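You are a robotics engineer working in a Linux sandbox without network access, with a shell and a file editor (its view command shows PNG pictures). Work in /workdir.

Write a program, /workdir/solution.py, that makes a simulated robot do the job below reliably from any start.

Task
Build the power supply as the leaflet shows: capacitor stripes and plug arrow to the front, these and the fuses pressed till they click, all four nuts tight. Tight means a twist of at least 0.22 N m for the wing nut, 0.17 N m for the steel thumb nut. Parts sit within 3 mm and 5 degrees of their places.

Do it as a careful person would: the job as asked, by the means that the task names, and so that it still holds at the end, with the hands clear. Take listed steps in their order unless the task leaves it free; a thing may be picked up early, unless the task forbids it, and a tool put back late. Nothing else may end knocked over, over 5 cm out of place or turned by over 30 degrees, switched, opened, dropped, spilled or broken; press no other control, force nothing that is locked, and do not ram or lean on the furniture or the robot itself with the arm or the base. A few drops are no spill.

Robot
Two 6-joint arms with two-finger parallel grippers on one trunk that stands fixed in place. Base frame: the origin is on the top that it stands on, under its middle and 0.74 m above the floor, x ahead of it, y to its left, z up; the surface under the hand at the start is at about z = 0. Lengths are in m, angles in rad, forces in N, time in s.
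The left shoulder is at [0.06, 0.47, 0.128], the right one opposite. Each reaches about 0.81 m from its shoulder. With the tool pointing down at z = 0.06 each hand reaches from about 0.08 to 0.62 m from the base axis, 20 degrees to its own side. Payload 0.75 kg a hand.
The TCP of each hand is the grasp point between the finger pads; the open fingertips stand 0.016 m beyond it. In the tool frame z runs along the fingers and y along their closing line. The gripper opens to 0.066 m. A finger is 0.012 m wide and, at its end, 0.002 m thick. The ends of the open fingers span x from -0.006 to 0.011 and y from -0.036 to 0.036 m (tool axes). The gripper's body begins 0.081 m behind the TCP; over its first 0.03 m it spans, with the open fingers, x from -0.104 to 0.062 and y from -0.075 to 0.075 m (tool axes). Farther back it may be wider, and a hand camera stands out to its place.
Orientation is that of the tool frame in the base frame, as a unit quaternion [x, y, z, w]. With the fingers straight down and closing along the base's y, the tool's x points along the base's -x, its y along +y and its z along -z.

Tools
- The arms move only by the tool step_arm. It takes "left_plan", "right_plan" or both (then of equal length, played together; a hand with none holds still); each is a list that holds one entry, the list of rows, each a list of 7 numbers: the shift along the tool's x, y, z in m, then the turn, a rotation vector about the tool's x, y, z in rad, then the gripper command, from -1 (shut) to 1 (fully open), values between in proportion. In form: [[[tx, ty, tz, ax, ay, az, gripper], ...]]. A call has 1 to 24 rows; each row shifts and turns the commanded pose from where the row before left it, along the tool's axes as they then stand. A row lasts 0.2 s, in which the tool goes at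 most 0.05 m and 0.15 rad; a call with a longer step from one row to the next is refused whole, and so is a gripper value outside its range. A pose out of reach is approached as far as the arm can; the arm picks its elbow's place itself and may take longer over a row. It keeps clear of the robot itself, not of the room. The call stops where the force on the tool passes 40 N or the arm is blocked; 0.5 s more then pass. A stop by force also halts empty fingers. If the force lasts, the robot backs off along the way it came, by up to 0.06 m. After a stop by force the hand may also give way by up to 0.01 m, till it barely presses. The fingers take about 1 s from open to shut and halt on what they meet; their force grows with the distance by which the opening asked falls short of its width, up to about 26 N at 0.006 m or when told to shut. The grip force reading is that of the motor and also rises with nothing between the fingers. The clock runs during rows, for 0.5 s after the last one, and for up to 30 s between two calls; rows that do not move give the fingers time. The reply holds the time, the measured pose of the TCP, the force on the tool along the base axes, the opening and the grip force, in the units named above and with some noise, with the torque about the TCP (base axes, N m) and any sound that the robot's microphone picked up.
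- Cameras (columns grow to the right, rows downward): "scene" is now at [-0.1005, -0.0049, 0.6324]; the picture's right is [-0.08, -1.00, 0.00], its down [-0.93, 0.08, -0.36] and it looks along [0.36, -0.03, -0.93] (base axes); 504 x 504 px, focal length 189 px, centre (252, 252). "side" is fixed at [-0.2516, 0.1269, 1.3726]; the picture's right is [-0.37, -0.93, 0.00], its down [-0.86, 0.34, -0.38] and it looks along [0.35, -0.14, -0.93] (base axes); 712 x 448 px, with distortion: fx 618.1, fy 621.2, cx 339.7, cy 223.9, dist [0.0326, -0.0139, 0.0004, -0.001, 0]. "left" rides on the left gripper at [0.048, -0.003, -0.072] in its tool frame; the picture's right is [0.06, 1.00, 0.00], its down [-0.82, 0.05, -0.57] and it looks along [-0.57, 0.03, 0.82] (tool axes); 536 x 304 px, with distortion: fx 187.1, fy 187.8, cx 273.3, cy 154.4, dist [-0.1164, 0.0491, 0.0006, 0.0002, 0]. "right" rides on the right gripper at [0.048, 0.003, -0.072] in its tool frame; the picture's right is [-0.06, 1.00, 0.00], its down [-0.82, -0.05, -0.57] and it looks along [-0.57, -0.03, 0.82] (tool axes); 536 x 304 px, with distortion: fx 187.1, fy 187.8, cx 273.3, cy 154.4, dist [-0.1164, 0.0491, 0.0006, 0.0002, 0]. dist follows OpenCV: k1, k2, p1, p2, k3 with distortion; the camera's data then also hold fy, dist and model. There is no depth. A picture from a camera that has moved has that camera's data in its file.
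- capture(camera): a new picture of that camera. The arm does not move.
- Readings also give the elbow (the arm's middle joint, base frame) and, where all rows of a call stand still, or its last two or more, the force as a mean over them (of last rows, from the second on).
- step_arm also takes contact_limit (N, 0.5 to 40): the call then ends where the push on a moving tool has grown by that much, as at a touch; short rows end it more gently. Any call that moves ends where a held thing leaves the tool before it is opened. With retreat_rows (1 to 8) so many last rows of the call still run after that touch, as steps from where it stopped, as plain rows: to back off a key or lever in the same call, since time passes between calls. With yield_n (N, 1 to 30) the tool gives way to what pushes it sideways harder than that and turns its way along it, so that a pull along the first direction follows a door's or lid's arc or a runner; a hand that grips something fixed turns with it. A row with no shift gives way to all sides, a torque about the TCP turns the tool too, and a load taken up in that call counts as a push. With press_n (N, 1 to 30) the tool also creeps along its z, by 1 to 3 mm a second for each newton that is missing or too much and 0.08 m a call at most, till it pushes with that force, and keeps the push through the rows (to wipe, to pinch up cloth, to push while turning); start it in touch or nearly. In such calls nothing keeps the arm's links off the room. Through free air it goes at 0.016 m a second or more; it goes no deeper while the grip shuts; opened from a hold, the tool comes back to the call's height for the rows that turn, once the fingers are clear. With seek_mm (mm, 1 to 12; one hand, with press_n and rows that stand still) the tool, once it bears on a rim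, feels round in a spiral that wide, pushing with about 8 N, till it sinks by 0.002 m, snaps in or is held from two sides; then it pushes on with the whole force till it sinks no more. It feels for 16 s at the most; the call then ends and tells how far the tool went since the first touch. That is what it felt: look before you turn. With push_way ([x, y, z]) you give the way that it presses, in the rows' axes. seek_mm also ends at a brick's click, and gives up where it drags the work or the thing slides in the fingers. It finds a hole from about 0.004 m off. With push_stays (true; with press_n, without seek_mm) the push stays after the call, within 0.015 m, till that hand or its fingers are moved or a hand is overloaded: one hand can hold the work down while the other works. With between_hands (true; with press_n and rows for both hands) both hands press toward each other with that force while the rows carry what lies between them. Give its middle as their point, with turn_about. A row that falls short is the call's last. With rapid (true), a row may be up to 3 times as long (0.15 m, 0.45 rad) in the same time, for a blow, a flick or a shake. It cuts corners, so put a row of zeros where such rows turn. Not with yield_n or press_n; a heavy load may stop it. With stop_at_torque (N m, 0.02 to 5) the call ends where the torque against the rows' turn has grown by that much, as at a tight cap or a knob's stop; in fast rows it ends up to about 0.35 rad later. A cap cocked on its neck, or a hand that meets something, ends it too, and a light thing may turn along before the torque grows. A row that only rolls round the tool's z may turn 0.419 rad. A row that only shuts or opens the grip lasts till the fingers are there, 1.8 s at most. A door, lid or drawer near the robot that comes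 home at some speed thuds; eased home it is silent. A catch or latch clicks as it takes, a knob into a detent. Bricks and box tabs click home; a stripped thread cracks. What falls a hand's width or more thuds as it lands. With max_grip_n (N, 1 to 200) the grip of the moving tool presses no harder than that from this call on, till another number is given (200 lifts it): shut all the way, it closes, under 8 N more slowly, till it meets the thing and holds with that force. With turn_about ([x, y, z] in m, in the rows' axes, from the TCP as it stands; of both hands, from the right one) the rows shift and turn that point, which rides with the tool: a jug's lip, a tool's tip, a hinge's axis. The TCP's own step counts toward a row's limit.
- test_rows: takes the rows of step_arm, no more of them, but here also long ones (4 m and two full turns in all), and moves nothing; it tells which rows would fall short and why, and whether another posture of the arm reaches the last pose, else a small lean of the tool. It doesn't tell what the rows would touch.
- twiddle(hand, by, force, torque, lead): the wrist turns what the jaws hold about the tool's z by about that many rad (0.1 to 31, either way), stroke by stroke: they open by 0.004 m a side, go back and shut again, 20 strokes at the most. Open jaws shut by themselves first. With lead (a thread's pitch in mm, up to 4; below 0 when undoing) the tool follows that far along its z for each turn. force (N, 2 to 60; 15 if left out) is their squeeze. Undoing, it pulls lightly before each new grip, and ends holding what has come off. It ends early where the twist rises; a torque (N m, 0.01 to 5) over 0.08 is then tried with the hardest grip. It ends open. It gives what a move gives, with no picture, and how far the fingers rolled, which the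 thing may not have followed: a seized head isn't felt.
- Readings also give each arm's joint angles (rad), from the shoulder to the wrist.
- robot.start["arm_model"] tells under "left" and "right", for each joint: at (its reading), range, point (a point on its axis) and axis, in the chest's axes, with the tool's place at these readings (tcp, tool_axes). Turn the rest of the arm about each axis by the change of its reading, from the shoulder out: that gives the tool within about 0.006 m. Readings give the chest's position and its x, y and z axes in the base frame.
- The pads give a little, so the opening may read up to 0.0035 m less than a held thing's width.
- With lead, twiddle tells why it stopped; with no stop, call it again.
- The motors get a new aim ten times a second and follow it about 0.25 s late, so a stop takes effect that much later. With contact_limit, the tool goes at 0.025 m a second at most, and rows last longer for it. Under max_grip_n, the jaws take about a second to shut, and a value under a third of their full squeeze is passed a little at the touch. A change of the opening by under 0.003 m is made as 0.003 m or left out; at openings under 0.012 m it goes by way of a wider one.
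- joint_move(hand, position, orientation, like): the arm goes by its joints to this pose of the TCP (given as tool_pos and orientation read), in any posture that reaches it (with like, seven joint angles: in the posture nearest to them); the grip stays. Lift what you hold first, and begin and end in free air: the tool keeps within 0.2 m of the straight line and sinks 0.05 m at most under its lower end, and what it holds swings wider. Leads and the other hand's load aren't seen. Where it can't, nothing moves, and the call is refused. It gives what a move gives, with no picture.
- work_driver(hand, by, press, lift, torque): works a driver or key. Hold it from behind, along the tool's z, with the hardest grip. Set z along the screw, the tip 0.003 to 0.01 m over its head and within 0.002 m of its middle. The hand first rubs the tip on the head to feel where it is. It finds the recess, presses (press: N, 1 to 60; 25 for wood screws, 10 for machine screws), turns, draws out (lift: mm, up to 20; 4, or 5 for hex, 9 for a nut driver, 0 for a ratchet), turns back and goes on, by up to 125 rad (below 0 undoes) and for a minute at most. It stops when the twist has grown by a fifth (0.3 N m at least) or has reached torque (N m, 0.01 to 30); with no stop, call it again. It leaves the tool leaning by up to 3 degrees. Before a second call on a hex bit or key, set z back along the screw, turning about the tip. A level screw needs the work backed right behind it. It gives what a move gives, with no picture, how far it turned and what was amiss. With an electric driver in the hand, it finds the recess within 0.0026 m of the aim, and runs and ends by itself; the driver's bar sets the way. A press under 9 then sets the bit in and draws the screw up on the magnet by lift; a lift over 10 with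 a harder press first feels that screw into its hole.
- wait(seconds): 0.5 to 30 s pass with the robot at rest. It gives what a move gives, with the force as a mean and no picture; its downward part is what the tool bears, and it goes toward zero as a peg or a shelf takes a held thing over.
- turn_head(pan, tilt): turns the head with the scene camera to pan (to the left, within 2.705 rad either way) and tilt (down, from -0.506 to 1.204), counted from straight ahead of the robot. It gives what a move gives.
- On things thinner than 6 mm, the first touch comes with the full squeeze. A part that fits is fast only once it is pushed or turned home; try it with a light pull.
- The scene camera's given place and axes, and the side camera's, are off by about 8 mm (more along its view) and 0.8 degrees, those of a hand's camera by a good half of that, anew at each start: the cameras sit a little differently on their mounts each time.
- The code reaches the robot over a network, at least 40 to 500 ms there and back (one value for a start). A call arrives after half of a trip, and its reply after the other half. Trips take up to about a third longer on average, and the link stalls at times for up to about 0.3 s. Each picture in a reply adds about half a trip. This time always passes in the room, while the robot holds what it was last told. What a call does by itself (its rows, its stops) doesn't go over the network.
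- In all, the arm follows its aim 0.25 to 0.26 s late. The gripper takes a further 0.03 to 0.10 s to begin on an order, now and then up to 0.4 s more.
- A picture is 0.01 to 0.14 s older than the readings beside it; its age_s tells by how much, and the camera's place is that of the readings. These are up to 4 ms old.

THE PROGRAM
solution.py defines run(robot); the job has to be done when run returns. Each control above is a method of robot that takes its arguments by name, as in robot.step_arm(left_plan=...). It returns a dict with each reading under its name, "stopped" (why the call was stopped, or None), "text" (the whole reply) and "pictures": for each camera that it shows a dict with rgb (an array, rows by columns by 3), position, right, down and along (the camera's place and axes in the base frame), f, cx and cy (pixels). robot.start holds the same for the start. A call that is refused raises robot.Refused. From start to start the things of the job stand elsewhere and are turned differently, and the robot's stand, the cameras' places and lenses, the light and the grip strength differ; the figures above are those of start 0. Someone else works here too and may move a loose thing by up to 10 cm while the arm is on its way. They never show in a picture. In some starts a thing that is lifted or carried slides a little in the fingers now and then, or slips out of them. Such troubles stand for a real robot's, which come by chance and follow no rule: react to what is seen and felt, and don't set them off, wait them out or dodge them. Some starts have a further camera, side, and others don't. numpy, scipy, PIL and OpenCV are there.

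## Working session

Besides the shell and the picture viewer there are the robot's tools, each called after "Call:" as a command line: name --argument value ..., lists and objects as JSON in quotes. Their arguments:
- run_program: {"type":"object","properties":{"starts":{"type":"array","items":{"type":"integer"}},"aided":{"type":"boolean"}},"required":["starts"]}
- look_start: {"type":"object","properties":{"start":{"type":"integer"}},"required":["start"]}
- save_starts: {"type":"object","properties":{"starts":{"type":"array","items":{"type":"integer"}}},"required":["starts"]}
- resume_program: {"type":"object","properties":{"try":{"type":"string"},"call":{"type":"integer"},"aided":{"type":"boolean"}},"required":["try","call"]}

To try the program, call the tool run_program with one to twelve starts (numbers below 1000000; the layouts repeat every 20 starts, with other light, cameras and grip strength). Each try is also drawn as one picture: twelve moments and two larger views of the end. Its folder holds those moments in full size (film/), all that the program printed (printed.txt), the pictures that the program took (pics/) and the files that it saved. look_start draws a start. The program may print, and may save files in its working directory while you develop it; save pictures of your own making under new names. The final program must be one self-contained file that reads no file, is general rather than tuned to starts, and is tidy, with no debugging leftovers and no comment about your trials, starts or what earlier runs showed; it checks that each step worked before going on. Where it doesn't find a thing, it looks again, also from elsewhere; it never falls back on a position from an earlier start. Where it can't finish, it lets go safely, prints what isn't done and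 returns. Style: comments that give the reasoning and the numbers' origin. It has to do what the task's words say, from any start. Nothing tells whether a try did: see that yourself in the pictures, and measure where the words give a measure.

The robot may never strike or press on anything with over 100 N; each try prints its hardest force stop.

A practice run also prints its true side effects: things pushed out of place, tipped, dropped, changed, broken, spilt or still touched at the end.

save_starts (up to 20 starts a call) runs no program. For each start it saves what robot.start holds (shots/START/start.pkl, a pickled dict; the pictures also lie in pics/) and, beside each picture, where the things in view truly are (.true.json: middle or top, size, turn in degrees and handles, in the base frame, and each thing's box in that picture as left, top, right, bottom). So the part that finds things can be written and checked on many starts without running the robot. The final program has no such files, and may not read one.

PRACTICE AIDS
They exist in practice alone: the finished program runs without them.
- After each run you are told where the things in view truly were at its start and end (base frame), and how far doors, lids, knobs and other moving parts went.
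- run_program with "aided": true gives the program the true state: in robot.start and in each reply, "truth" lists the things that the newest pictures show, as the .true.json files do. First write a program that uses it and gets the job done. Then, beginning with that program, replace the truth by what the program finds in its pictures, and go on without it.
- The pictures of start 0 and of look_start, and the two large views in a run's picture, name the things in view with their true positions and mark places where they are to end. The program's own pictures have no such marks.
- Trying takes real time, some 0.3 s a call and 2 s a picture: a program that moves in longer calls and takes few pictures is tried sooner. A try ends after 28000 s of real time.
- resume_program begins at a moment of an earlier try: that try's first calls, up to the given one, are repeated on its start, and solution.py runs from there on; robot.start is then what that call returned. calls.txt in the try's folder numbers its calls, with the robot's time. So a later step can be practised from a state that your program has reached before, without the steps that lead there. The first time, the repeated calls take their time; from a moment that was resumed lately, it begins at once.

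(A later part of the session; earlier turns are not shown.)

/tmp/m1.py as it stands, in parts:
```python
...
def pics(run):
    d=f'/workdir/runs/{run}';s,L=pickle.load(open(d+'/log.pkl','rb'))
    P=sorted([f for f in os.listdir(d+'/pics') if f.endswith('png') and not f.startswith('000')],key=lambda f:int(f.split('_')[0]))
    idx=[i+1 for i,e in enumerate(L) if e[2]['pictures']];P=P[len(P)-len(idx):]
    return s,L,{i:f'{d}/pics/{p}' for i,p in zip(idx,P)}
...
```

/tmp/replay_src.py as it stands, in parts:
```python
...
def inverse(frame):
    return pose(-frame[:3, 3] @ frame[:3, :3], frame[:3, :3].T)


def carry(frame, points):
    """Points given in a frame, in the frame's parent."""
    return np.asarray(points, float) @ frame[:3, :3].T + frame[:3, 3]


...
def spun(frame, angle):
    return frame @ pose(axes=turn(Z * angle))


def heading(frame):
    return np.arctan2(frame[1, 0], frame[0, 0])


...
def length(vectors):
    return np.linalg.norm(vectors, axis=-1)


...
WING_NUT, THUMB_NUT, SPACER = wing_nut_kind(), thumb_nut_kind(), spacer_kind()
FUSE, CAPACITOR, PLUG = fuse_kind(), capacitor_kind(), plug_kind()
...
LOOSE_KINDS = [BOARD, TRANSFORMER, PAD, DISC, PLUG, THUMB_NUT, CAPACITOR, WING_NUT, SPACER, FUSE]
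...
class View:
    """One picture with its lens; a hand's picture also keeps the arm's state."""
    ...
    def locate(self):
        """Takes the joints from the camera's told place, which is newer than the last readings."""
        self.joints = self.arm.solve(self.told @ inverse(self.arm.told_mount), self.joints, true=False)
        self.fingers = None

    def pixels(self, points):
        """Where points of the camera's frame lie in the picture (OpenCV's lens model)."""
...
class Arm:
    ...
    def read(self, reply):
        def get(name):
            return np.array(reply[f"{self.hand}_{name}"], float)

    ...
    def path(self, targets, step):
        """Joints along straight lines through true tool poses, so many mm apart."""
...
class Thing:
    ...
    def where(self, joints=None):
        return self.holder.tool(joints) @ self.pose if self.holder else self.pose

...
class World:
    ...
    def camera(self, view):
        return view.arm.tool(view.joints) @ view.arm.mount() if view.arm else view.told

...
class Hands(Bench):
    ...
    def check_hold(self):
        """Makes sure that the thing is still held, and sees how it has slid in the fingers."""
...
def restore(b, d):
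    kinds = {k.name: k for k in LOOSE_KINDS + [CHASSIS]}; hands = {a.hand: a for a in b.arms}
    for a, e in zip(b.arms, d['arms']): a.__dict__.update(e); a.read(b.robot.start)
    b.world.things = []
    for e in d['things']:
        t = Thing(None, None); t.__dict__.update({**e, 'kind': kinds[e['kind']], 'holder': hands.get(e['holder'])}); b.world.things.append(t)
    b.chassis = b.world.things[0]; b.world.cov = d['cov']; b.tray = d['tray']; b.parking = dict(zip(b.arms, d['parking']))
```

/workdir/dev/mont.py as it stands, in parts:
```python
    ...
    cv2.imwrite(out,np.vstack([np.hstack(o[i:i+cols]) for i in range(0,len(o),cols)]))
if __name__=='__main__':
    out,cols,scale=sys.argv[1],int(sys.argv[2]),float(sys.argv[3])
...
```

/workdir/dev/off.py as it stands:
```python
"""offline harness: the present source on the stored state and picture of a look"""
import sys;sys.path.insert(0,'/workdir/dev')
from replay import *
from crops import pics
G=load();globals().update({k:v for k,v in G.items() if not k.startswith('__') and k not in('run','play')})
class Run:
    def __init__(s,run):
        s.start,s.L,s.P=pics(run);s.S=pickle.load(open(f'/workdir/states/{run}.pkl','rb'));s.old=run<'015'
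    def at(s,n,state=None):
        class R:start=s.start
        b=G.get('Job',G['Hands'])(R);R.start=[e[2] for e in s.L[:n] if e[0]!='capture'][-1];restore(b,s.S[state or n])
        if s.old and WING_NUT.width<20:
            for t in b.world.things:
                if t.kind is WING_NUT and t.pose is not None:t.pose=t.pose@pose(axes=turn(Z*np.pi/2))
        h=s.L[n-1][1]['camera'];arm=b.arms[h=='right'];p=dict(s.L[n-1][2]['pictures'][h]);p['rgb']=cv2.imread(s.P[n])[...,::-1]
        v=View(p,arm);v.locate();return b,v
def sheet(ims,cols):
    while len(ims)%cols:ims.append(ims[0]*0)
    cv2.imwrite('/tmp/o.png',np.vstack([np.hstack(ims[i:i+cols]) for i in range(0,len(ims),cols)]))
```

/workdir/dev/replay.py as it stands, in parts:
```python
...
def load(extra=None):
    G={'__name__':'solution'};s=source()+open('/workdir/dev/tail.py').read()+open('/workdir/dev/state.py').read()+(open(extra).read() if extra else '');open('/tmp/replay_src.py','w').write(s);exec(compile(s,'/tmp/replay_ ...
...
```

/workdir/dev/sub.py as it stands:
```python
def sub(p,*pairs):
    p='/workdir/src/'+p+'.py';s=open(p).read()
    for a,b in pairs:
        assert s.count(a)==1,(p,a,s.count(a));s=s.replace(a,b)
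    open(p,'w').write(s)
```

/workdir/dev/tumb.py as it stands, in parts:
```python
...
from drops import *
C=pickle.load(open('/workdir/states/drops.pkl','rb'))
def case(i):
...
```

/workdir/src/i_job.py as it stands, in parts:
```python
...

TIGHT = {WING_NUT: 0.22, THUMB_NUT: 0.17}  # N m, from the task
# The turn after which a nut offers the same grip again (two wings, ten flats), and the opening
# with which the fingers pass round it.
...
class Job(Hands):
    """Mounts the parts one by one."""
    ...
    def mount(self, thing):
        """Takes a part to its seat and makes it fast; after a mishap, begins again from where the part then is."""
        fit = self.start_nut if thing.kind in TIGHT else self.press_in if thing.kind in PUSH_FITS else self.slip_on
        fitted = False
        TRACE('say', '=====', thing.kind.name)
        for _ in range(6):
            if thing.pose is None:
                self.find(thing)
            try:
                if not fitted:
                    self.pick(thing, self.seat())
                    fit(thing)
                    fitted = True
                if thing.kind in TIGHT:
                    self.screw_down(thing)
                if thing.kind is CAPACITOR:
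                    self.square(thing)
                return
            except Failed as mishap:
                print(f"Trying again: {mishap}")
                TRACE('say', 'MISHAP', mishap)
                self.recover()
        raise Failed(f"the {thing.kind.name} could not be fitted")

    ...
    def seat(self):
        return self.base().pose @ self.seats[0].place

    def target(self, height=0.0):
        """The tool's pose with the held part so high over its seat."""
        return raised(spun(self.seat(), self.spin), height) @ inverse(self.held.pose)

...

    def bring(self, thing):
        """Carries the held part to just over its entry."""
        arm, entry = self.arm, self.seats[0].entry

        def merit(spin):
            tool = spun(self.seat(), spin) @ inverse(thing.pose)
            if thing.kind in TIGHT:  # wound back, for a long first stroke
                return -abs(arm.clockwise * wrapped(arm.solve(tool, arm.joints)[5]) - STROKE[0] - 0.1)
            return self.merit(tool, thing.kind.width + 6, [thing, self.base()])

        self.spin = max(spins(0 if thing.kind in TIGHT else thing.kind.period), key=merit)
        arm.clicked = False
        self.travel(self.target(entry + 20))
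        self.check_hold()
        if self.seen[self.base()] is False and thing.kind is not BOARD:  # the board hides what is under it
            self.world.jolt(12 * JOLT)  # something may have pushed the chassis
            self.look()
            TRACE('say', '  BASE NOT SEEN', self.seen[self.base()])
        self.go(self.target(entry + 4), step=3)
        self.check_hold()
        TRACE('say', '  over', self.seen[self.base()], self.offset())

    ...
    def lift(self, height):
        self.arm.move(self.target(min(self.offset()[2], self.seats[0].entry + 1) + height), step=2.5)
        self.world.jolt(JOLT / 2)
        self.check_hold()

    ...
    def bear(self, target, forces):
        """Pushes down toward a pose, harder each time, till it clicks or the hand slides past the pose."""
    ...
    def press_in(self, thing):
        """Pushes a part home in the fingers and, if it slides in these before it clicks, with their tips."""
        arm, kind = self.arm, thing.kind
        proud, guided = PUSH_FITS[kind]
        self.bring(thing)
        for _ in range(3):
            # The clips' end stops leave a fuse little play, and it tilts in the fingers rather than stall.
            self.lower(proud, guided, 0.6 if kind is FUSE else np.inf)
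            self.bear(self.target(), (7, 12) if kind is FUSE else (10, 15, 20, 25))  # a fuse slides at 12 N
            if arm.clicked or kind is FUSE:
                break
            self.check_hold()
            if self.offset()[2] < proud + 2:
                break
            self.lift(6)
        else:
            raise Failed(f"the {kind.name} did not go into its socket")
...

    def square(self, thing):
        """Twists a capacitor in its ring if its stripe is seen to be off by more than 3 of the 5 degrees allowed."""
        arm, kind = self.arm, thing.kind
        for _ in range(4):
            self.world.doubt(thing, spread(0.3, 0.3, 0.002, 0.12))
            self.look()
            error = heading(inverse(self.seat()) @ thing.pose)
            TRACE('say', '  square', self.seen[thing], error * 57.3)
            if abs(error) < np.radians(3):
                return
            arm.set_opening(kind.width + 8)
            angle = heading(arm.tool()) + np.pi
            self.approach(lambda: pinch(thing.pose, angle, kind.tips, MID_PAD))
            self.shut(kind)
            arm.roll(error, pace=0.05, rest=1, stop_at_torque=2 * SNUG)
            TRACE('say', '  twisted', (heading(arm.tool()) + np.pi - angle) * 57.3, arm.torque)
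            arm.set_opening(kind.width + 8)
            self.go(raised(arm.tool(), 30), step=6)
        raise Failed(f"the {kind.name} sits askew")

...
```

Call:
run_program --starts '[1,2,3,4,5,6,7,8,9,10,11,12]' --aided true

```text
start 1: the program ran to its end; ended at 504 s after 305 calls; force stops 0; side effects: none; picture: runs/026_start1/film.png
truly, at the start (base frame, m): red rubber pad middle [0.327, 0.235, 0.016], turned -90.0 degrees; ring transformer middle [0.203, 0.24, 0.019], turned -90.0 degrees; clamp disc middle [0.32, 0.323, 0.016], turned -90.0 degrees; red rubber pad middle [0.327, 0.153, 0.016], turned -90.0 degrees; ring transformer middle [0.203, 0.153, 0.019], turned -90.0 degrees; clamp disc middle [0.21, 0.323, 0.016], turned -90.0 degrees; white spacer middle [0.28, -0.175, 0.012], turned -90.0 degrees; white spacer middle [0.235, -0.175, 0.012], turned -90.0 degrees; white spacer middle [0.28, -0.223, 0.012], turned -90.0 degrees; white spacer middle [0.235, -0.223, 0.012], turned -90.0 degrees; regulator board middle [0.307, -0.33, 0.031], turned -90.0 degrees; wing nut middle [0.268, 0.277, 0.014], turned -78.0 degrees; wing nut middle [0.268, 0.195, 0.014], turned -103.0 degrees; steel thumb nut middle [0.185, -0.173, 0.012], turned -90.0 degrees; steel thumb nut middle [0.185, -0.227, 0.012], turned -90.0 degrees; blue capacitor middle [0.337, -0.173, 0.025], turned -55.0 degrees
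truly, at the end (base frame, m): red rubber pad middle [0.327, 0.235, 0.016], turned -90.0 degrees; ring transformer middle [0.203, 0.24, 0.019], turned -90.0 degrees; clamp disc middle [0.32, 0.323, 0.016], turned -90.0 degrees; red rubber pad middle [0.327, 0.153, 0.016], turned -90.0 degrees; ring transformer middle [0.203, 0.153, 0.019], turned -90.0 degrees; clamp disc middle [0.21, 0.323, 0.016], turned -90.0 degrees; white spacer middle [0.213, -0.001, 0.021], turned -90.0 degrees; white spacer middle [0.319, -0.001, 0.021], turned -90.0 degrees; white spacer middle [0.318, -0.107, 0.021], turned -89.0 degrees; white spacer middle [0.213, -0.107, 0.021], turned -89.0 degrees; regulator board middle [0.266, -0.055, 0.044], turned -90.0 degrees; wing nut middle [0.268, 0.277, 0.014], turned -78.0 degrees; wing nut middle [0.268, 0.195, 0.014], turned -103.0 degrees; steel thumb nut middle [0.212, -0.166, 0.012], turned -48.0 degrees; steel thumb nut middle [0.221, -0.137, 0.017], turned 162.0 degrees; blue capacitor middle [0.339, -0.176, 0.018], turned 24.0 degrees
end 305 503.7 31

start 2: the program ran to its end; ended at 401 s after 299 calls; force stops 0; side effects: none; picture: runs/026_start2/film.png
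truly, at the start (base frame, m): red rubber pad middle [0.327, 0.235, 0.016], turned -90.0 degrees; ring transformer middle [0.203, 0.24, 0.019], turned -90.0 degrees; clamp disc middle [0.32, 0.323, 0.016], turned -90.0 degrees; red rubber pad middle [0.327, 0.153, 0.016], turned -90.0 degrees; ring transformer middle [0.203, 0.153, 0.019], turned -90.0 degrees; clamp disc middle [0.21, 0.323, 0.016], turned -90.0 degrees; white spacer middle [0.28, -0.175, 0.012], turned -90.0 degrees; white spacer middle [0.235, -0.175, 0.012], turned -90.0 degrees; white spacer middle [0.28, -0.223, 0.012], turned -90.0 degrees; white spacer middle [0.235, -0.223, 0.012], turned -90.0 degrees; regulator board middle [0.307, -0.33, 0.031], turned -90.0 degrees; wing nut middle [0.268, 0.277, 0.014], turned -78.0 degrees; wing nut middle [0.268, 0.195, 0.014], turned -103.0 degrees; steel thumb nut middle [0.185, -0.173, 0.012], turned -90.0 degrees; steel thumb nut middle [0.185, -0.227, 0.012], turned -90.0 degrees; blue capacitor middle [0.337, -0.173, 0.025], turned -55.0 degrees
truly, at the end (base frame, m): red rubber pad middle [0.327, 0.235, 0.016], turned -90.0 degrees; ring transformer middle [0.203, 0.24, 0.019], turned -90.0 degrees; clamp disc middle [0.32, 0.323, 0.016], turned -90.0 degrees; red rubber pad middle [0.327, 0.153, 0.016], turned -90.0 degrees; ring transformer middle [0.203, 0.153, 0.019], turned -90.0 degrees; clamp disc middle [0.21, 0.323, 0.016], turned -90.0 degrees; white spacer middle [0.213, -0.107, 0.021], turned -90.0 degrees; white spacer middle [0.319, -0.107, 0.021], turned -90.0 degrees; white spacer middle [0.319, -0.001, 0.021], turned -90.0 degrees; white spacer middle [0.213, -0.002, 0.021], turned -90.0 degrees; regulator board middle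 [0.266, -0.055, 0.044], turned -90.0 degrees; wing nut middle [0.268, 0.277, 0.014], turned -78.0 degrees; wing nut middle [0.268, 0.195, 0.014], turned -103.0 degrees; steel thumb nut middle [0.243, -0.144, 0.012], turned 3.0 degrees; steel thumb nut middle [0.216, -0.145, 0.012], turned 120.0 degrees; blue capacitor middle [0.296, -0.033, 0.05], turned -81.0 degrees
end 299 401.1 31

start 3: the program ran to its end; ended at 536 s after 327 calls; force stops 1, the hardest at 43 N; side effects: none; picture: runs/026_start3/film.png
truly, at the start (base frame, m): red rubber pad middle [0.327, 0.235, 0.016], turned -90.0 degrees; ring transformer middle [0.203, 0.24, 0.019], turned -90.0 degrees; clamp disc middle [0.32, 0.323, 0.016], turned -90.0 degrees; red rubber pad middle [0.327, 0.153, 0.016], turned -90.0 degrees; ring transformer middle [0.203, 0.153, 0.019], turned -90.0 degrees; clamp disc middle [0.21, 0.323, 0.016], turned -90.0 degrees; white spacer middle [0.28, -0.175, 0.012], turned -90.0 degrees; white spacer middle [0.235, -0.175, 0.012], turned -90.0 degrees; white spacer middle [0.28, -0.223, 0.012], turned -90.0 degrees; white spacer middle [0.235, -0.223, 0.012], turned -90.0 degrees; regulator board middle [0.307, -0.33, 0.031], turned -90.0 degrees; wing nut middle [0.268, 0.277, 0.014], turned -78.0 degrees; wing nut middle [0.268, 0.195, 0.014], turned -103.0 degrees; steel thumb nut middle [0.185, -0.173, 0.012], turned -90.0 degrees; steel thumb nut middle [0.185, -0.227, 0.012], turned -90.0 degrees; blue capacitor middle [0.337, -0.173, 0.025], turned -55.0 degrees
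truly, at the end (base frame, m): red rubber pad middle [0.304, 0.057, 0.016], turned -90.0 degrees; ring transformer middle [0.229, 0.057, 0.031], turned -90.0 degrees; clamp disc middle [0.32, 0.323, 0.016], turned -90.0 degrees; red rubber pad middle [0.23, 0.057, 0.016], turned -90.0 degrees; ring transformer middle [0.303, 0.058, 0.031], turned -90.0 degrees; clamp disc middle [0.21, 0.323, 0.016], turned -90.0 degrees; white spacer middle [0.249, -0.162, 0.011], turned -16.0 degrees; white spacer middle [0.182, -0.151, 0.011], turned -163.0 degrees; white spacer middle [0.267, -0.18, 0.012], turned -93.0 degrees; white spacer middle [0.234, -0.209, 0.011], turned 146.0 degrees; regulator board middle [0.307, -0.33, 0.031], turned -90.0 degrees; wing nut middle [0.278, 0.21, 0.014], turned -24.0 degrees; wing nut middle [0.249, 0.125, 0.014], turned -96.0 degrees; steel thumb nut middle [0.185, -0.173, 0.012], turned -90.0 degrees; steel thumb nut middle [0.206, -0.118, 0.025], turned 104.0 degrees; blue capacitor middle [0.337, -0.173, 0.025], turned -55.0 degrees
end 327 535.4 32

start 4: the program ran to its end; ended at 483 s after 319 calls; force stops 0; side effects: none; picture: runs/026_start4/film.png
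truly, at the start (base frame, m): red rubber pad middle [0.327, 0.235, 0.016], turned -90.0 degrees; ring transformer middle [0.203, 0.24, 0.019], turned -90.0 degrees; clamp disc middle [0.32, 0.323, 0.016], turned -90.0 degrees; red rubber pad middle [0.327, 0.153, 0.016], turned -90.0 degrees; ring transformer middle [0.203, 0.153, 0.019], turned -90.0 degrees; clamp disc middle [0.21, 0.323, 0.016], turned -90.0 degrees; white spacer middle [0.28, -0.175, 0.012], turned -90.0 degrees; white spacer middle [0.235, -0.175, 0.012], turned -90.0 degrees; white spacer middle [0.28, -0.223, 0.012], turned -90.0 degrees; white spacer middle [0.235, -0.223, 0.012], turned -90.0 degrees; regulator board middle [0.307, -0.33, 0.031], turned -90.0 degrees; wing nut middle [0.268, 0.277, 0.014], turned -78.0 degrees; wing nut middle [0.268, 0.195, 0.014], turned -103.0 degrees; steel thumb nut middle [0.185, -0.173, 0.012], turned -90.0 degrees; steel thumb nut middle [0.185, -0.227, 0.012], turned -90.0 degrees; blue capacitor middle [0.337, -0.173, 0.025], turned -55.0 degrees
truly, at the end (base frame, m): red rubber pad middle [0.23, 0.056, 0.016], turned -90.0 degrees; ring transformer middle [0.303, 0.057, 0.031], turned -90.0 degrees; clamp disc middle [0.32, 0.323, 0.016], turned -90.0 degrees; red rubber pad middle [0.303, 0.057, 0.016], turned -90.0 degrees; ring transformer middle [0.23, 0.056, 0.031], turned -90.0 degrees; clamp disc middle [0.21, 0.323, 0.016], turned -90.0 degrees; white spacer middle [0.288, -0.136, 0.012], turned -91.0 degrees; white spacer middle [0.229, -0.12, 0.021], turned -96.0 degrees; white spacer middle [0.275, -0.215, 0.012], turned -91.0 degrees; white spacer middle [0.259, -0.188, 0.012], turned -91.0 degrees; regulator board middle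 [0.307, -0.33, 0.031], turned -90.0 degrees; wing nut middle [0.275, 0.228, 0.014], turned -39.0 degrees; wing nut middle [0.259, 0.16, 0.014], turned -99.0 degrees; steel thumb nut middle [0.185, -0.163, 0.012], turned -70.0 degrees; steel thumb nut middle [0.225, -0.253, 0.012], turned -91.0 degrees; blue capacitor middle [0.337, -0.173, 0.025], turned -55.0 degrees
end 319 482.6 33

start 5: the program ran to its end; ended at 474 s after 305 calls; force stops 0; side effects: none; picture: runs/026_start5/film.png
truly, at the start (base frame, m): red rubber pad middle [0.327, 0.235, 0.016], turned -90.0 degrees; ring transformer middle [0.203, 0.24, 0.019], turned -90.0 degrees; clamp disc middle [0.32, 0.323, 0.016], turned -90.0 degrees; red rubber pad middle [0.327, 0.153, 0.016], turned -90.0 degrees; ring transformer middle [0.203, 0.153, 0.019], turned -90.0 degrees; clamp disc middle [0.21, 0.323, 0.016], turned -90.0 degrees; white spacer middle [0.28, -0.175, 0.012], turned -90.0 degrees; white spacer middle [0.235, -0.175, 0.012], turned -90.0 degrees; white spacer middle [0.28, -0.223, 0.012], turned -90.0 degrees; white spacer middle [0.235, -0.223, 0.012], turned -90.0 degrees; regulator board middle [0.307, -0.33, 0.031], turned -90.0 degrees; wing nut middle [0.268, 0.277, 0.014], turned -78.0 degrees; wing nut middle [0.268, 0.195, 0.014], turned -103.0 degrees; steel thumb nut middle [0.185, -0.173, 0.012], turned -90.0 degrees; steel thumb nut middle [0.185, -0.227, 0.012], turned -90.0 degrees; blue capacitor middle [0.337, -0.173, 0.025], turned -55.0 degrees
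truly, at the end (base frame, m): red rubber pad middle [0.327, 0.235, 0.016], turned -90.0 degrees; ring transformer middle [0.203, 0.24, 0.019], turned -90.0 degrees; clamp disc middle [0.32, 0.323, 0.016], turned -90.0 degrees; red rubber pad middle [0.327, 0.153, 0.016], turned -90.0 degrees; ring transformer middle [0.203, 0.153, 0.019], turned -90.0 degrees; clamp disc middle [0.21, 0.323, 0.016], turned -90.0 degrees; white spacer middle [0.213, -0.107, 0.021], turned -87.0 degrees; white spacer middle [0.319, -0.001, 0.021], turned -89.0 degrees; white spacer middle [0.319, -0.107, 0.021], turned -89.0 degrees; white spacer middle [0.212, -0.001, 0.021], turned -89.0 degrees; regulator board middle [0.266, -0.054, 0.044], turned -89.0 degrees; wing nut middle [0.268, 0.277, 0.014], turned -78.0 degrees; wing nut middle [0.268, 0.195, 0.014], turned -103.0 degrees; steel thumb nut middle [0.247, -0.143, 0.012], turned 9.0 degrees; steel thumb nut middle [0.186, -0.224, 0.012], turned -86.0 degrees; blue capacitor middle [0.311, -0.17, 0.018], turned -26.0 degrees
end 305 473.9 32

start 6: the program ran to its end; ended at 476 s after 341 calls; force stops 0; side effects: none; picture: runs/026_start6/film.png
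truly, at the start (base frame, m): red rubber pad middle [0.327, 0.235, 0.016], turned -90.0 degrees; ring transformer middle [0.203, 0.24, 0.019], turned -90.0 degrees; clamp disc middle [0.32, 0.323, 0.016], turned -90.0 degrees; red rubber pad middle [0.327, 0.153, 0.016], turned -90.0 degrees; ring transformer middle [0.203, 0.153, 0.019], turned -90.0 degrees; clamp disc middle [0.21, 0.323, 0.016], turned -90.0 degrees; white spacer middle [0.28, -0.175, 0.012], turned -90.0 degrees; white spacer middle [0.235, -0.175, 0.012], turned -90.0 degrees; white spacer middle [0.28, -0.223, 0.012], turned -90.0 degrees; white spacer middle [0.235, -0.223, 0.012], turned -90.0 degrees; regulator board middle [0.307, -0.33, 0.031], turned -90.0 degrees; wing nut middle [0.268, 0.277, 0.014], turned -78.0 degrees; wing nut middle [0.268, 0.195, 0.014], turned -103.0 degrees; steel thumb nut middle [0.185, -0.173, 0.012], turned -90.0 degrees; steel thumb nut middle [0.185, -0.227, 0.012], turned -90.0 degrees; blue capacitor middle [0.337, -0.173, 0.025], turned -55.0 degrees
truly, at the end (base frame, m): red rubber pad middle [0.229, 0.057, 0.016], turned -89.0 degrees; ring transformer middle [0.302, 0.056, 0.031], turned -89.0 degrees; clamp disc middle [0.32, 0.323, 0.016], turned -90.0 degrees; red rubber pad middle [0.303, 0.057, 0.016], turned -89.0 degrees; ring transformer middle [0.229, 0.056, 0.031], turned -89.0 degrees; clamp disc middle [0.21, 0.323, 0.016], turned -90.0 degrees; white spacer middle [0.254, -0.107, 0.021], turned -95.0 degrees; white spacer middle [0.261, -0.123, 0.021], turned -84.0 degrees; white spacer middle [0.29, -0.204, 0.012], turned -89.0 degrees; white spacer middle [0.229, -0.2, 0.012], turned -89.0 degrees; regulator board middle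 [0.307, -0.33, 0.031], turned -90.0 degrees; wing nut middle [0.282, 0.199, 0.014], turned -11.0 degrees; wing nut middle [0.25, 0.127, 0.014], turned -96.0 degrees; steel thumb nut middle [0.177, -0.139, 0.012], turned 126.0 degrees; steel thumb nut middle [0.206, -0.211, 0.012], turned 102.0 degrees; blue capacitor middle [0.337, -0.173, 0.025], turned -55.0 degrees
end 341 475.7 31

start 7: the program ran to its end; ended at 482 s after 301 calls; force stops 0; side effects: none; picture: runs/026_start7/film.png
truly, at the start (base frame, m): red rubber pad middle [0.327, 0.235, 0.016], turned -90.0 degrees; ring transformer middle [0.203, 0.24, 0.019], turned -90.0 degrees; clamp disc middle [0.32, 0.323, 0.016], turned -90.0 degrees; red rubber pad middle [0.327, 0.153, 0.016], turned -90.0 degrees; ring transformer middle [0.203, 0.153, 0.019], turned -90.0 degrees; clamp disc middle [0.21, 0.323, 0.016], turned -90.0 degrees; white spacer middle [0.28, -0.175, 0.012], turned -90.0 degrees; white spacer middle [0.235, -0.175, 0.012], turned -90.0 degrees; white spacer middle [0.28, -0.223, 0.012], turned -90.0 degrees; white spacer middle [0.235, -0.223, 0.012], turned -90.0 degrees; regulator board middle [0.307, -0.33, 0.031], turned -90.0 degrees; wing nut middle [0.268, 0.277, 0.014], turned -78.0 degrees; wing nut middle [0.268, 0.195, 0.014], turned -103.0 degrees; steel thumb nut middle [0.185, -0.173, 0.012], turned -90.0 degrees; steel thumb nut middle [0.185, -0.227, 0.012], turned -90.0 degrees; blue capacitor middle [0.337, -0.173, 0.025], turned -55.0 degrees
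truly, at the end (base frame, m): red rubber pad middle [0.327, 0.235, 0.016], turned -90.0 degrees; ring transformer middle [0.203, 0.24, 0.019], turned -90.0 degrees; clamp disc middle [0.32, 0.323, 0.016], turned -90.0 degrees; red rubber pad middle [0.327, 0.153, 0.016], turned -90.0 degrees; ring transformer middle [0.203, 0.153, 0.019], turned -90.0 degrees; clamp disc middle [0.21, 0.323, 0.016], turned -90.0 degrees; white spacer middle [0.319, -0.002, 0.021], turned -90.0 degrees; white spacer middle [0.212, -0.001, 0.021], turned -90.0 degrees; white spacer middle [0.318, -0.108, 0.021], turned -90.0 degrees; white spacer middle [0.213, -0.108, 0.021], turned -90.0 degrees; regulator board middle [0.266, -0.056, 0.044], turned -90.0 degrees; wing nut middle [0.268, 0.277, 0.014], turned -78.0 degrees; wing nut middle [0.268, 0.195, 0.014], turned -103.0 degrees; steel thumb nut middle [0.196, -0.168, 0.012], turned -64.0 degrees; steel thumb nut middle [0.204, -0.22, 0.012], turned 96.0 degrees; blue capacitor middle [0.289, -0.155, 0.017], turned -64.0 degrees
end 301 481.9 32

start 8: the program ran to its end; ended at 544 s after 295 calls; force stops 0; side effects: none; picture: runs/026_start8/film.png
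truly, at the start (base frame, m): red rubber pad middle [0.327, 0.235, 0.016], turned -90.0 degrees; ring transformer middle [0.203, 0.24, 0.019], turned -90.0 degrees; clamp disc middle [0.32, 0.323, 0.016], turned -90.0 degrees; red rubber pad middle [0.327, 0.153, 0.016], turned -90.0 degrees; ring transformer middle [0.203, 0.153, 0.019], turned -90.0 degrees; clamp disc middle [0.21, 0.323, 0.016], turned -90.0 degrees; white spacer middle [0.28, -0.175, 0.012], turned -90.0 degrees; white spacer middle [0.235, -0.175, 0.012], turned -90.0 degrees; white spacer middle [0.28, -0.223, 0.012], turned -90.0 degrees; white spacer middle [0.235, -0.223, 0.012], turned -90.0 degrees; regulator board middle [0.307, -0.33, 0.031], turned -90.0 degrees; wing nut middle [0.268, 0.277, 0.014], turned -78.0 degrees; wing nut middle [0.268, 0.195, 0.014], turned -103.0 degrees; steel thumb nut middle [0.185, -0.173, 0.012], turned -90.0 degrees; steel thumb nut middle [0.185, -0.227, 0.012], turned -90.0 degrees; blue capacitor middle [0.337, -0.173, 0.025], turned -55.0 degrees
truly, at the end (base frame, m): red rubber pad middle [0.327, 0.235, 0.016], turned -90.0 degrees; ring transformer middle [0.203, 0.24, 0.019], turned -90.0 degrees; clamp disc middle [0.32, 0.323, 0.016], turned -90.0 degrees; red rubber pad middle [0.327, 0.153, 0.016], turned -90.0 degrees; ring transformer middle [0.203, 0.153, 0.019], turned -90.0 degrees; clamp disc middle [0.21, 0.323, 0.016], turned -90.0 degrees; white spacer middle [0.214, -0.001, 0.021], turned -90.0 degrees; white spacer middle [0.319, 0.0, 0.021], turned -91.0 degrees; white spacer middle [0.319, -0.107, 0.021], turned -91.0 degrees; white spacer middle [0.213, -0.107, 0.021], turned -91.0 degrees; regulator board middle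 [0.266, -0.054, 0.044], turned -89.0 degrees; wing nut middle [0.268, 0.277, 0.014], turned -78.0 degrees; wing nut middle [0.268, 0.195, 0.014], turned -103.0 degrees; steel thumb nut middle [0.188, -0.19, 0.012], turned -12.0 degrees; steel thumb nut middle [0.219, -0.152, 0.012], turned 105.0 degrees; blue capacitor middle [0.284, -0.16, 0.018], turned -137.0 degrees
end 295 543.3 30

start 9: the program ran to its end; ended at 541 s after 344 calls; force stops 0; side effects: none; picture: runs/026_start9/film.png
truly, at the start (base frame, m): red rubber pad middle [0.327, 0.235, 0.016], turned -90.0 degrees; ring transformer middle [0.203, 0.24, 0.019], turned -90.0 degrees; clamp disc middle [0.32, 0.323, 0.016], turned -90.0 degrees; red rubber pad middle [0.327, 0.153, 0.016], turned -90.0 degrees; ring transformer middle [0.203, 0.153, 0.019], turned -90.0 degrees; clamp disc middle [0.21, 0.323, 0.016], turned -90.0 degrees; white spacer middle [0.28, -0.175, 0.012], turned -90.0 degrees; white spacer middle [0.235, -0.175, 0.012], turned -90.0 degrees; white spacer middle [0.28, -0.223, 0.012], turned -90.0 degrees; white spacer middle [0.235, -0.223, 0.012], turned -90.0 degrees; regulator board middle [0.307, -0.33, 0.031], turned -90.0 degrees; wing nut middle [0.268, 0.277, 0.014], turned -78.0 degrees; wing nut middle [0.268, 0.195, 0.014], turned -103.0 degrees; steel thumb nut middle [0.185, -0.173, 0.012], turned -90.0 degrees; steel thumb nut middle [0.185, -0.227, 0.012], turned -90.0 degrees; blue capacitor middle [0.337, -0.173, 0.025], turned -55.0 degrees
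truly, at the end (base frame, m): red rubber pad middle [0.229, 0.057, 0.016], turned -89.0 degrees; ring transformer middle [0.229, 0.056, 0.031], turned -90.0 degrees; clamp disc middle [0.32, 0.323, 0.016], turned -90.0 degrees; red rubber pad middle [0.303, 0.057, 0.016], turned -90.0 degrees; ring transformer middle [0.303, 0.057, 0.031], turned -90.0 degrees; clamp disc middle [0.21, 0.323, 0.016], turned -90.0 degrees; white spacer middle [0.262, -0.157, 0.012], turned -90.0 degrees; white spacer middle [0.264, -0.144, 0.011], turned -9.0 degrees; white spacer middle [0.284, -0.142, 0.011], turned 0.0 degrees; white spacer middle [0.235, -0.223, 0.012], turned -89.0 degrees; regulator board middle [0.307, -0.33, 0.031], turned -90.0 degrees; wing nut middle [0.279, 0.198, 0.014], turned -11.0 degrees; wing nut middle [0.249, 0.131, 0.014], turned -97.0 degrees; steel thumb nut middle [0.219, -0.156, 0.012], turned -34.0 degrees; steel thumb nut middle [0.227, -0.123, 0.021], turned 173.0 degrees; blue capacitor middle [0.337, -0.173, 0.025], turned -55.0 degrees
end 344 540.4 33

start 10: the program ran to its end; ended at 515 s after 342 calls; force stops 0; side effects: none; picture: runs/026_start10/film.png
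truly, at the start (base frame, m): red rubber pad middle [0.327, 0.235, 0.016], turned -90.0 degrees; ring transformer middle [0.203, 0.24, 0.019], turned -90.0 degrees; clamp disc middle [0.32, 0.323, 0.016], turned -90.0 degrees; red rubber pad middle [0.327, 0.153, 0.016], turned -90.0 degrees; ring transformer middle [0.203, 0.153, 0.019], turned -90.0 degrees; clamp disc middle [0.21, 0.323, 0.016], turned -90.0 degrees; white spacer middle [0.28, -0.175, 0.012], turned -90.0 degrees; white spacer middle [0.235, -0.175, 0.012], turned -90.0 degrees; white spacer middle [0.28, -0.223, 0.012], turned -90.0 degrees; white spacer middle [0.235, -0.223, 0.012], turned -90.0 degrees; regulator board middle [0.307, -0.33, 0.031], turned -90.0 degrees; wing nut middle [0.268, 0.277, 0.014], turned -78.0 degrees; wing nut middle [0.268, 0.195, 0.014], turned -103.0 degrees; steel thumb nut middle [0.185, -0.173, 0.012], turned -90.0 degrees; steel thumb nut middle [0.185, -0.227, 0.012], turned -90.0 degrees; blue capacitor middle [0.337, -0.173, 0.025], turned -55.0 degrees
truly, at the end (base frame, m): red rubber pad middle [0.23, 0.057, 0.016], turned -90.0 degrees; ring transformer middle [0.303, 0.056, 0.031], turned -90.0 degrees; clamp disc middle [0.32, 0.323, 0.016], turned -90.0 degrees; red rubber pad middle [0.303, 0.056, 0.016], turned -90.0 degrees; ring transformer middle [0.229, 0.056, 0.031], turned -90.0 degrees; clamp disc middle [0.21, 0.323, 0.016], turned -90.0 degrees; white spacer middle [0.294, -0.091, 0.021], turned -83.0 degrees; white spacer middle [0.228, -0.111, 0.021], turned -95.0 degrees; white spacer middle [0.291, -0.191, 0.012], turned -84.0 degrees; white spacer middle [0.232, -0.21, 0.012], turned -89.0 degrees; regulator board middle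 [0.307, -0.33, 0.031], turned -90.0 degrees; wing nut middle [0.282, 0.195, 0.014], turned -14.0 degrees; wing nut middle [0.256, 0.152, 0.014], turned -99.0 degrees; steel thumb nut middle [0.232, -0.152, 0.012], turned -14.0 degrees; steel thumb nut middle [0.194, -0.142, 0.017], turned -11.0 degrees; blue capacitor middle [0.337, -0.173, 0.025], turned -55.0 degrees
end 342 515.1 33

start 11: the program ran to its end; ended at 434 s after 301 calls; force stops 0; side effects: none; picture: runs/026_start11/film.png
truly, at the start (base frame, m): red rubber pad middle [0.327, 0.235, 0.016], turned -90.0 degrees; ring transformer middle [0.203, 0.24, 0.019], turned -90.0 degrees; clamp disc middle [0.32, 0.323, 0.016], turned -90.0 degrees; red rubber pad middle [0.327, 0.153, 0.016], turned -90.0 degrees; ring transformer middle [0.203, 0.153, 0.019], turned -90.0 degrees; clamp disc middle [0.21, 0.323, 0.016], turned -90.0 degrees; white spacer middle [0.28, -0.175, 0.012], turned -90.0 degrees; white spacer middle [0.235, -0.175, 0.012], turned -90.0 degrees; white spacer middle [0.28, -0.223, 0.012], turned -90.0 degrees; white spacer middle [0.235, -0.223, 0.012], turned -90.0 degrees; regulator board middle [0.307, -0.33, 0.031], turned -90.0 degrees; wing nut middle [0.268, 0.277, 0.014], turned -78.0 degrees; wing nut middle [0.268, 0.195, 0.014], turned -103.0 degrees; steel thumb nut middle [0.185, -0.173, 0.012], turned -90.0 degrees; steel thumb nut middle [0.185, -0.227, 0.012], turned -90.0 degrees; blue capacitor middle [0.337, -0.173, 0.025], turned -55.0 degrees
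truly, at the end (base frame, m): red rubber pad middle [0.327, 0.235, 0.016], turned -90.0 degrees; ring transformer middle [0.203, 0.24, 0.019], turned -90.0 degrees; clamp disc middle [0.32, 0.323, 0.016], turned -90.0 degrees; red rubber pad middle [0.327, 0.153, 0.016], turned -90.0 degrees; ring transformer middle [0.203, 0.153, 0.019], turned -90.0 degrees; clamp disc middle [0.21, 0.323, 0.016], turned -90.0 degrees; white spacer middle [0.213, -0.001, 0.021], turned -84.0 degrees; white spacer middle [0.319, -0.001, 0.021], turned -91.0 degrees; white spacer middle [0.319, -0.107, 0.021], turned -90.0 degrees; white spacer middle [0.213, -0.107, 0.021], turned -90.0 degrees; regulator board middle [0.266, -0.054, 0.044], turned -89.0 degrees; wing nut middle [0.268, 0.277, 0.014], turned -78.0 degrees; wing nut middle [0.268, 0.195, 0.014], turned -103.0 degrees; steel thumb nut middle [0.242, -0.145, 0.012], turned 8.0 degrees; steel thumb nut middle [0.187, -0.208, 0.012], turned -67.0 degrees; blue capacitor middle [0.292, -0.159, 0.018], turned -129.0 degrees
end 301 434.2 32

start 12: the program ran to its end; ended at 593 s after 344 calls; force stops 0; side effects: none; picture: runs/026_start12/film.png
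truly, at the start (base frame, m): red rubber pad middle [0.327, 0.235, 0.016], turned -90.0 degrees; ring transformer middle [0.203, 0.24, 0.019], turned -90.0 degrees; clamp disc middle [0.32, 0.323, 0.016], turned -90.0 degrees; red rubber pad middle [0.327, 0.153, 0.016], turned -90.0 degrees; ring transformer middle [0.203, 0.153, 0.019], turned -90.0 degrees; clamp disc middle [0.21, 0.323, 0.016], turned -90.0 degrees; white spacer middle [0.28, -0.175, 0.012], turned -90.0 degrees; white spacer middle [0.235, -0.175, 0.012], turned -90.0 degrees; white spacer middle [0.28, -0.223, 0.012], turned -90.0 degrees; white spacer middle [0.235, -0.223, 0.012], turned -90.0 degrees; regulator board middle [0.307, -0.33, 0.031], turned -90.0 degrees; wing nut middle [0.268, 0.277, 0.014], turned -78.0 degrees; wing nut middle [0.268, 0.195, 0.014], turned -103.0 degrees; steel thumb nut middle [0.185, -0.173, 0.012], turned -90.0 degrees; steel thumb nut middle [0.185, -0.227, 0.012], turned -90.0 degrees; blue capacitor middle [0.337, -0.173, 0.025], turned -55.0 degrees
truly, at the end (base frame, m): red rubber pad middle [0.229, 0.057, 0.016], turned -90.0 degrees; ring transformer middle [0.303, 0.057, 0.031], turned -90.0 degrees; clamp disc middle [0.32, 0.323, 0.016], turned -90.0 degrees; red rubber pad middle [0.304, 0.057, 0.016], turned -90.0 degrees; ring transformer middle [0.229, 0.057, 0.031], turned -90.0 degrees; clamp disc middle [0.21, 0.323, 0.016], turned -90.0 degrees; white spacer middle [0.292, -0.119, 0.021], turned -85.0 degrees; white spacer middle [0.235, -0.175, 0.012], turned -87.0 degrees; white spacer middle [0.288, -0.201, 0.011], turned 1.0 degrees; white spacer middle [0.226, -0.159, 0.012], turned 142.0 degrees; regulator board middle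 [0.307, -0.33, 0.031], turned -90.0 degrees; wing nut middle [0.27, 0.251, 0.014], turned -57.0 degrees; wing nut middle [0.256, 0.149, 0.014], turned -99.0 degrees; steel thumb nut middle [0.188, -0.155, 0.012], turned -46.0 degrees; steel thumb nut middle [0.256, -0.164, 0.016], turned -61.0 degrees; blue capacitor middle [0.337, -0.173, 0.025], turned -55.0 degrees
end 344 591.9 32
```

```bash
cd /workdir; cp keep/solution_023.py solution.py; mkdir -p states/pics026 && for d in runs/026_*; do cp -r $d/pics states/pics026/$(basename $d); done; du -sh states/pics026; for s in 1 2 5 7 8 11; do echo "-- $s"; sed -n '/OFF BY/,/=====/p' runs/026_start$s/said.txt | grep -E "OFF|twist|square|MISHAP|heard|stopped" | cut -c1-70 | sed 's/\[[0-9]* [0-9]*s\]//' | tr '\n' ';' | tr -s ' '; echo; done; grep -B6 "stopped in" runs/026_start3/said.txt | cut -c1-150 | tail -9
```

```text
354M	states/pics026
-- 1
 OFF BY 9; twist 179.03 [ 1.39 0.03 39.13]; twist 179.13 [ 1.37 0.02 39.22]; twist 179.21 [ 1.41 0.02 39.43]; >> heard: snap; square True 9.51; twisted -7.78 [0.14 0.01 0.25]; square True 8.41; >> stopped in row 3 (right hand): the torque grew by the; twisted 357.61 [ 0.19 -0.05 -0.04]; square True 9.1; >> stopped in row 4 (right hand): the torque grew by the; twisted -1.92 [ 0.17 -0.07 -0.01]; square True 8.59; >> stopped in row 3 (right hand): the torque grew by the; twisted -1.59 [ 0.21 -0.08 -0.11]; MISHAP the capacitor sits askew;
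-- 2
 OFF BY 9; twist -179.81 [ 1.41 -0.15 39.61]; twist -179.53 [ 1.39 -0.24 39.68]; twist -179.48 [ 1.37 -0.26 39.83]; >> heard: snap; square True 9.35; twisted -7.75 [ 0.06 -0.14 0.21]; square True 8.78; >> stopped in row 4 (right hand): the torque grew by the; twisted 355.22 [ 0.18 -0.13 0.01]; square True 9.45; >> stopped in row 4 (right hand): the torque grew by the; twisted -1.61 [ 0.2 -0.15 -0.05]; square True 9.65; >> stopped in row 4 (right hand): the torque grew by the; twisted -2.41 [ 0.15 -0.08 -0.03]; MISHAP the capacitor sits askew;
-- 5
 OFF BY -7; twist 179.57 [ 1.1 -0.07 40.9 ]; twist 179.18 [ 1.12 -0.05 41.25]; twist -173.75 [ 1.1 -0.05 41.42]; twist -172.03 [ 1.08 -0.06 36.45]; >> heard: snap; square True -8.68; >> stopped in row 4 (right hand): the torque grew by the; twisted -355.24 [ 0.12 -0.07 0.04]; square True -8.11; >> stopped in row 3 (right hand): the torque grew by the; twisted 2.62 [ 0.04 -0.01 0.15]; square True -9.27; twisted 7.2 [ 0.15 -0.01 -0.2 ]; square True -7.8; twisted 6.28 [ 0.01 -0.04 -0.2 ]; MISHAP the capacitor sits askew;
-- 7
 OFF BY 9; twist 179.34 [ 0.66 -0.17 39.39]; twist 179.74 [ 0.67 -0.28 39.52]; twist 179.71 [ 0.68 -0.29 39.63]; >> heard: snap; square True 8.89; >> stopped in row 4 (right hand): the torque grew by the; twisted -1.76 [ 0.12 -0.11 -0.1 ]; square True 9.03; twisted -6.98 [-0.07 -0.02 0.26]; square True 7.55; >> stopped in row 4 (right hand): the torque grew by the; twisted 357.32 [ 0.01 -0.04 -0.17]; square True 8.3; >> stopped in row 4 (right hand): the torque grew by the; twisted -2.92 [ 0.16 -0.09 -0.1 ]; MISHAP the capacitor sits askew;
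-- 8
 OFF BY -14; twist 179.7 [ 0.42 -0. 39.57]; twist 179.86 [ 0.46 -0.02 39.69]; twist 179.86 [ 0.51 -0.02 39.74]; >> heard: snap; square True -13.69; twisted 12.2 [-0.01 0. -0.29]; square True -12.93; >> stopped in row 3 (right hand): the torque grew by the; twisted -356.46 [ 0.14 -0.07 -0.04]; square True -13.24; >> stopped in row 4 (right hand): the torque grew by the; twisted 2.97 [0.18 0.01 0.12]; square True -14.13; twisted 11.63 [ 0.14 -0.04 -0.26]; MISHAP the capacitor sits askew;
-- 11
 OFF BY -7; twist -178.89 [ 0.59 0.28 40.29]; twist -179.2 [ 0.6 0.48 40.4 ]; twist -179.58 [ 0.58 0.54 40.48]; >> heard: snap; square True -6.63; >> stopped in row 3 (right hand): the torque grew by the; twisted 1.3 [ 0.15 -0.06 0.02]; square True -6.66; >> stopped in row 4 (right hand): the torque grew by the; twisted 3.06 [ 0.23 -0.03 0.17]; square True -6.23; >> stopped in row 4 (right hand): the torque grew by the; twisted 3.0 [ 0.15 -0.08 -0.02]; square True -6.27; >> stopped in row 4 (right hand): the torque grew by the; twisted -356.56 [ 0.19 -0.09 -0.04]; MISHAP the capacitor sits askew;
[317 521s]   grip 0.0 [0. 0. 0.] 8.0 2.16
[319 524s]   confirm True 0.42
[319 524s]   approach 0 [ -0.39  -0.24 -30.4 ]
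[321 527s]   approach 1 [-0.77  0.64 -9.43]
[323 529s]   approach 2 [-0.91  1.04 -9.24]
[325 531s]   approach 3 [-1.1   1.5  -9.21]
[326 533s]    >> stopped in row 3 (right hand): the force on the tool passed its limit at 43 N (the readings are from after the stop); the commanded p
[326 533s] MISHAP the hand was stopped in row 3 (right hand): the force on the tool passed its limit at 43 N (the readings are from after the stop); t
```

```bash
cd /workdir && export OMP_NUM_THREADS=1; sed -n '/OFF BY/,/square/p' runs/026_start5/said.txt | cut -c1-110; python3 - <<'E'
import glob,re
from collections import Counter
C=Counter()
for f in glob.glob('runs/0[12][5901]_*/said.txt'):
    kind=None;nb=0
    L=open(f).read().split('\n')
    for i,l in enumerate(L):
        if '=====' in l:kind=l.split('===== ')[1];nb=0
        if ' bear ' in l:nb+=1
        if 'heard: snap' in l:
            nxt=L[i+1].split('] ')[1].split()[:2]
            C[kind,nxt[0],nxt[1] if nxt[0]=='bear' else '']+=1
print(sorted(C.items()))
E
```

```text
[151 242s] OFF BY -7
[151 242s]   grip 0.0 [0. 0. 0.] 15.46 1.91
[153 245s]   confirm True 0.51
[153 245s]   approach 0 [  0.7   -0.36 -36.56]
[155 248s]   approach 1 [ 0.22  0.17 -0.99]
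[155 248s]   confirm True 0.47
[157 250s]   taken 23.7 [ 0.95  0.   40.8 ] [ 1.09 -0.05 40.81]
[159 253s]   height capacitor 0.0 0.56 0.56
[159 253s]   twist 179.57 [ 1.1  -0.07 40.9 ]
[159 253s]   lifted 23.7 [ 1.11 -0.08 40.96] [-0.07  0.2   0.35]
[162 258s]   height capacitor 0.0 0.55 0.55
[162 258s]   twist 179.18 [ 1.12 -0.05 41.25]
[164 261s]   height capacitor 0.0 0.42 0.42
[164 261s]   twist -173.75 [ 1.1  -0.05 41.42]
[164 261s]   over True [0.78 0.04 6.51]
[165 262s]   lower 0 [ 0.37 -0.32  2.2 ] [2. 3. 0.] 
[166 264s]   lower 0 [-0.37  0.58  1.05] [ 0. -0.  7.] STALL
[167 265s]   bear 10 [-0.14  0.58  0.79] [-1. -1. 14.]
[168 267s]   bear 15 [-0.14  0.4   0.64] [ 0.  1. 18.]
[169 268s]   bear 20 [-1.45  0.22 -4.52] [ 0.  1. 18.]
[171 269s]   height capacitor 5.0 0.53 0.25
[171 269s]   twist -172.03 [ 1.08 -0.06 36.45]
[173 272s]   left True 0.55 0.43 [-0.65  0.41  1.15]
[176 277s]   bear 16 [0.73 0.49 1.38] [ 2.  3. 17.]
[177 279s]    >> heard: snap
[177 279s]   bear 23 [ 0.38 -0.22  0.17] [ 3.  4. 23.]
[180 281s]   square True -8.68
[(('capacitor', 'bear', '10'), 18), (('capacitor', 'bear', '15'), 29), (('capacitor', 'bear', '20'), 33), (('capacitor', 'bear', '23'), 2), (('capacitor', 'bear', '25'), 7), (('capacitor', 'bear', '30'), 1), (('fuse', 'bear', '12'), 60), (('fuse', 'bear', '16'), 23), (('fuse', 'bear', '22'), 1), (('fuse', 'bear', '23'), 4), (('fuse', 'bear', '30'), 1), (('fuse', 'left', ''), 1), (('plug', 'bear', '15'), 18), (('plug', 'bear', '20'), 20), (('plug', 'bear', '25'), 7)]
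```

```bash
cd /workdir && export OMP_NUM_THREADS=1 OPENBLAS_NUM_THREADS=1 && python3 - <<'E'
import sys,re
sys.path.insert(0,'dev')
from sub import sub
s=open('src/i_job.py').read()
a=s.index('    def square(self, thing):');b=s.index('    # Nuts\n')
open('src/i_job.py','w').write(s[:a]+s[b:])
sub('i_job',
('''                if thing.kind is CAPACITOR:
                    self.square(thing)
''',''),
('''        for _ in range(3):
            # The clips' end stops''','''        for _ in range(4):
            # The clips' end stops'''),
('''            self.bear(self.target(), (7, 12) if kind''','''            if kind is CAPACITOR:  # after its click it can't be turned, so its stripe gets a last look
                self.check_hold()
                if self.skew(thing) > SKEW / 2:
                    self.lift(3)
                    continue
            self.bear(self.target(), (7, 12) if kind'''),
('''    def bring(self, thing):
''','''    def skew(self, thing):
        """How far a part is turned from its seat."""
        return abs(heading(inverse(spun(self.seat(), self.spin)) @ thing.where()))

    def bring(self, thing):
'''),
('''TIGHT = {WING_NUT: 0.22, THUMB_NUT: 0.17}  # N m, from the task
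''','''SKEW = np.radians(5)  # allowed by the task
TIGHT = {WING_NUT: 0.22, THUMB_NUT: 0.17}  # N m, from the task
'''))
E
cat > dev/drops.py <<'E'
import sys;sys.path.insert(0,'/workdir/dev')
from off import *
import glob
def cases(pattern='026_*'):
    out=[]
    for d in sorted(glob.glob(f'/workdir/runs/{pattern}')):
        run=d.split('/')[-1];start,L,P=pics(run);start={**start,'pictures':{}}
        for D in pickle.load(open(d+'/drops.pkl','rb')):
            D['run']=run;D['start']=start;D['views']=[];T=[]
            for n in range(D['n0']+1,D['n1']+1):
                if n in P:
                    h=L[n-1][1]['camera'];D['views'].append((h,L[n-1][2]['pictures'][h],P[n].replace('runs/','states/pics026/').replace('/pics/','/'),L[n-2][2]));T+=[t for t in L[n-1][2].get('truth',[]) if D['kind'] in t['name']]
            known=[t['pose'][:3,3] for t in D['state']['things'] if t['kind']==D['kind'] and t['pose'] is not None]+[np.array(c['true']['centre'])*1000 for c in out if c['run']==run and c['kind']==D['kind'] and c['true']]
            T=[t for t in T if all(length(np.array(t['centre'][:2])*1000-k[:2])>4 for k in known)]
            D['true']=min(T[::-1],key=lambda t:length(np.array(t['centre'][:2])*1000-D['was'][:2,3])//8,default=None)
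            D['others']=[np.array(c['true']['centre'])*1000 for c in out if c['run']==run and c['true']];out.append(D)
    return out
def setup(D):
    class R:start=D['start']
    b=Job(R);import copy;restore(b,copy.deepcopy(D['state']));V=[]
    for h,p,f,o in D['views']:
        b.arm=b.arms[h=='right'];b.arm.read(o);v=View({**p,'rgb':cv2.imread(f)[...,::-1]},b.arm);v.locate();V.append(v)
    return b,b.world.things[D['index']],V
def crop(b,v,point,size=48,sc=3):
    u=v.pixels(carry(inverse(b.world.camera(v)),point));o=cv2.getRectSubPix(v.rgb.astype(np.uint8)[...,::-1].copy(),(size,size),tuple(map(float,np.clip(u,0,(535,303)))))
    return cv2.resize(o[::-1,::-1],None,fx=sc,fy=sc,interpolation=cv2.INTER_CUBIC)
if __name__=='__main__':
    C=cases();pickle.dump(C,open('/workdir/states/drops.pkl','wb'))
    for kind in LOOSE_KINDS:
        print(kind.name,' '.join(f"{i}:"+(f"t{c['true']['tilt']}z{c['true']['centre'][2]*1000:.0f}" if c['true'] else '?') for i,c in enumerate(C) if c['kind']==kind.name))
    ims=[]
    for i,c in enumerate(C):
        if c['kind']=='thumb nut' and c['true'] and c['true']['tilt']>5:
            b,t,V=setup(c)
            for k in (0,1,3,4,6):
                o=crop(b,V[min(k,len(V)-1)],np.array(c['true']['centre'])*1000);cv2.putText(o,f"{i} t{c['true']['tilt']}",(2,12),0,.4,(0,255,255));ims.append(o)
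    sheet(ims,10)
E
python3 dev/drops.py
```

```text
board 
transformer 
pad 
clamp disc 
plug 3:? 15:? 27:? 45:? 57:? 61:?
thumb nut 0:t153z17 1:t0z12 10:t31z14 11:t0z12 12:t0z12 13:t0z12 22:t0z12 23:t90z16 24:t180z12 25:t0z12 34:t90z25 41:t0z12 42:t0z12 43:t0z12 52:t0z12 53:t180z12 54:t0z12 55:t0z12 58:t180z12 59:t180z12 68:t180z21 69:t0z12
capacitor 2:t90z18 14:t90z18 26:? 44:t90z18 56:t90z17 60:t90z18
wing nut 4:t0z14 5:t0z14 16:t0z14 17:t0z14 28:t0z14 29:t0z14 35:t0z14 36:t0z14 46:t0z14 47:t0z14 62:t0z14 63:t0z14
spacer 6:t0z12 7:t0z21 8:t0z21 9:t0z12 18:t0z12 19:t0z21 20:t180z12 21:t90z11 30:t90z11 31:t90z11 32:t0z12 33:t90z11 37:t0z12 38:t0z12 39:t0z21 40:t0z12 48:t0z12 49:t0z21 50:t0z21 51:t0z12 64:t0z12 65:t90z11 66:t90z11 67:t0z12
fuse 
```

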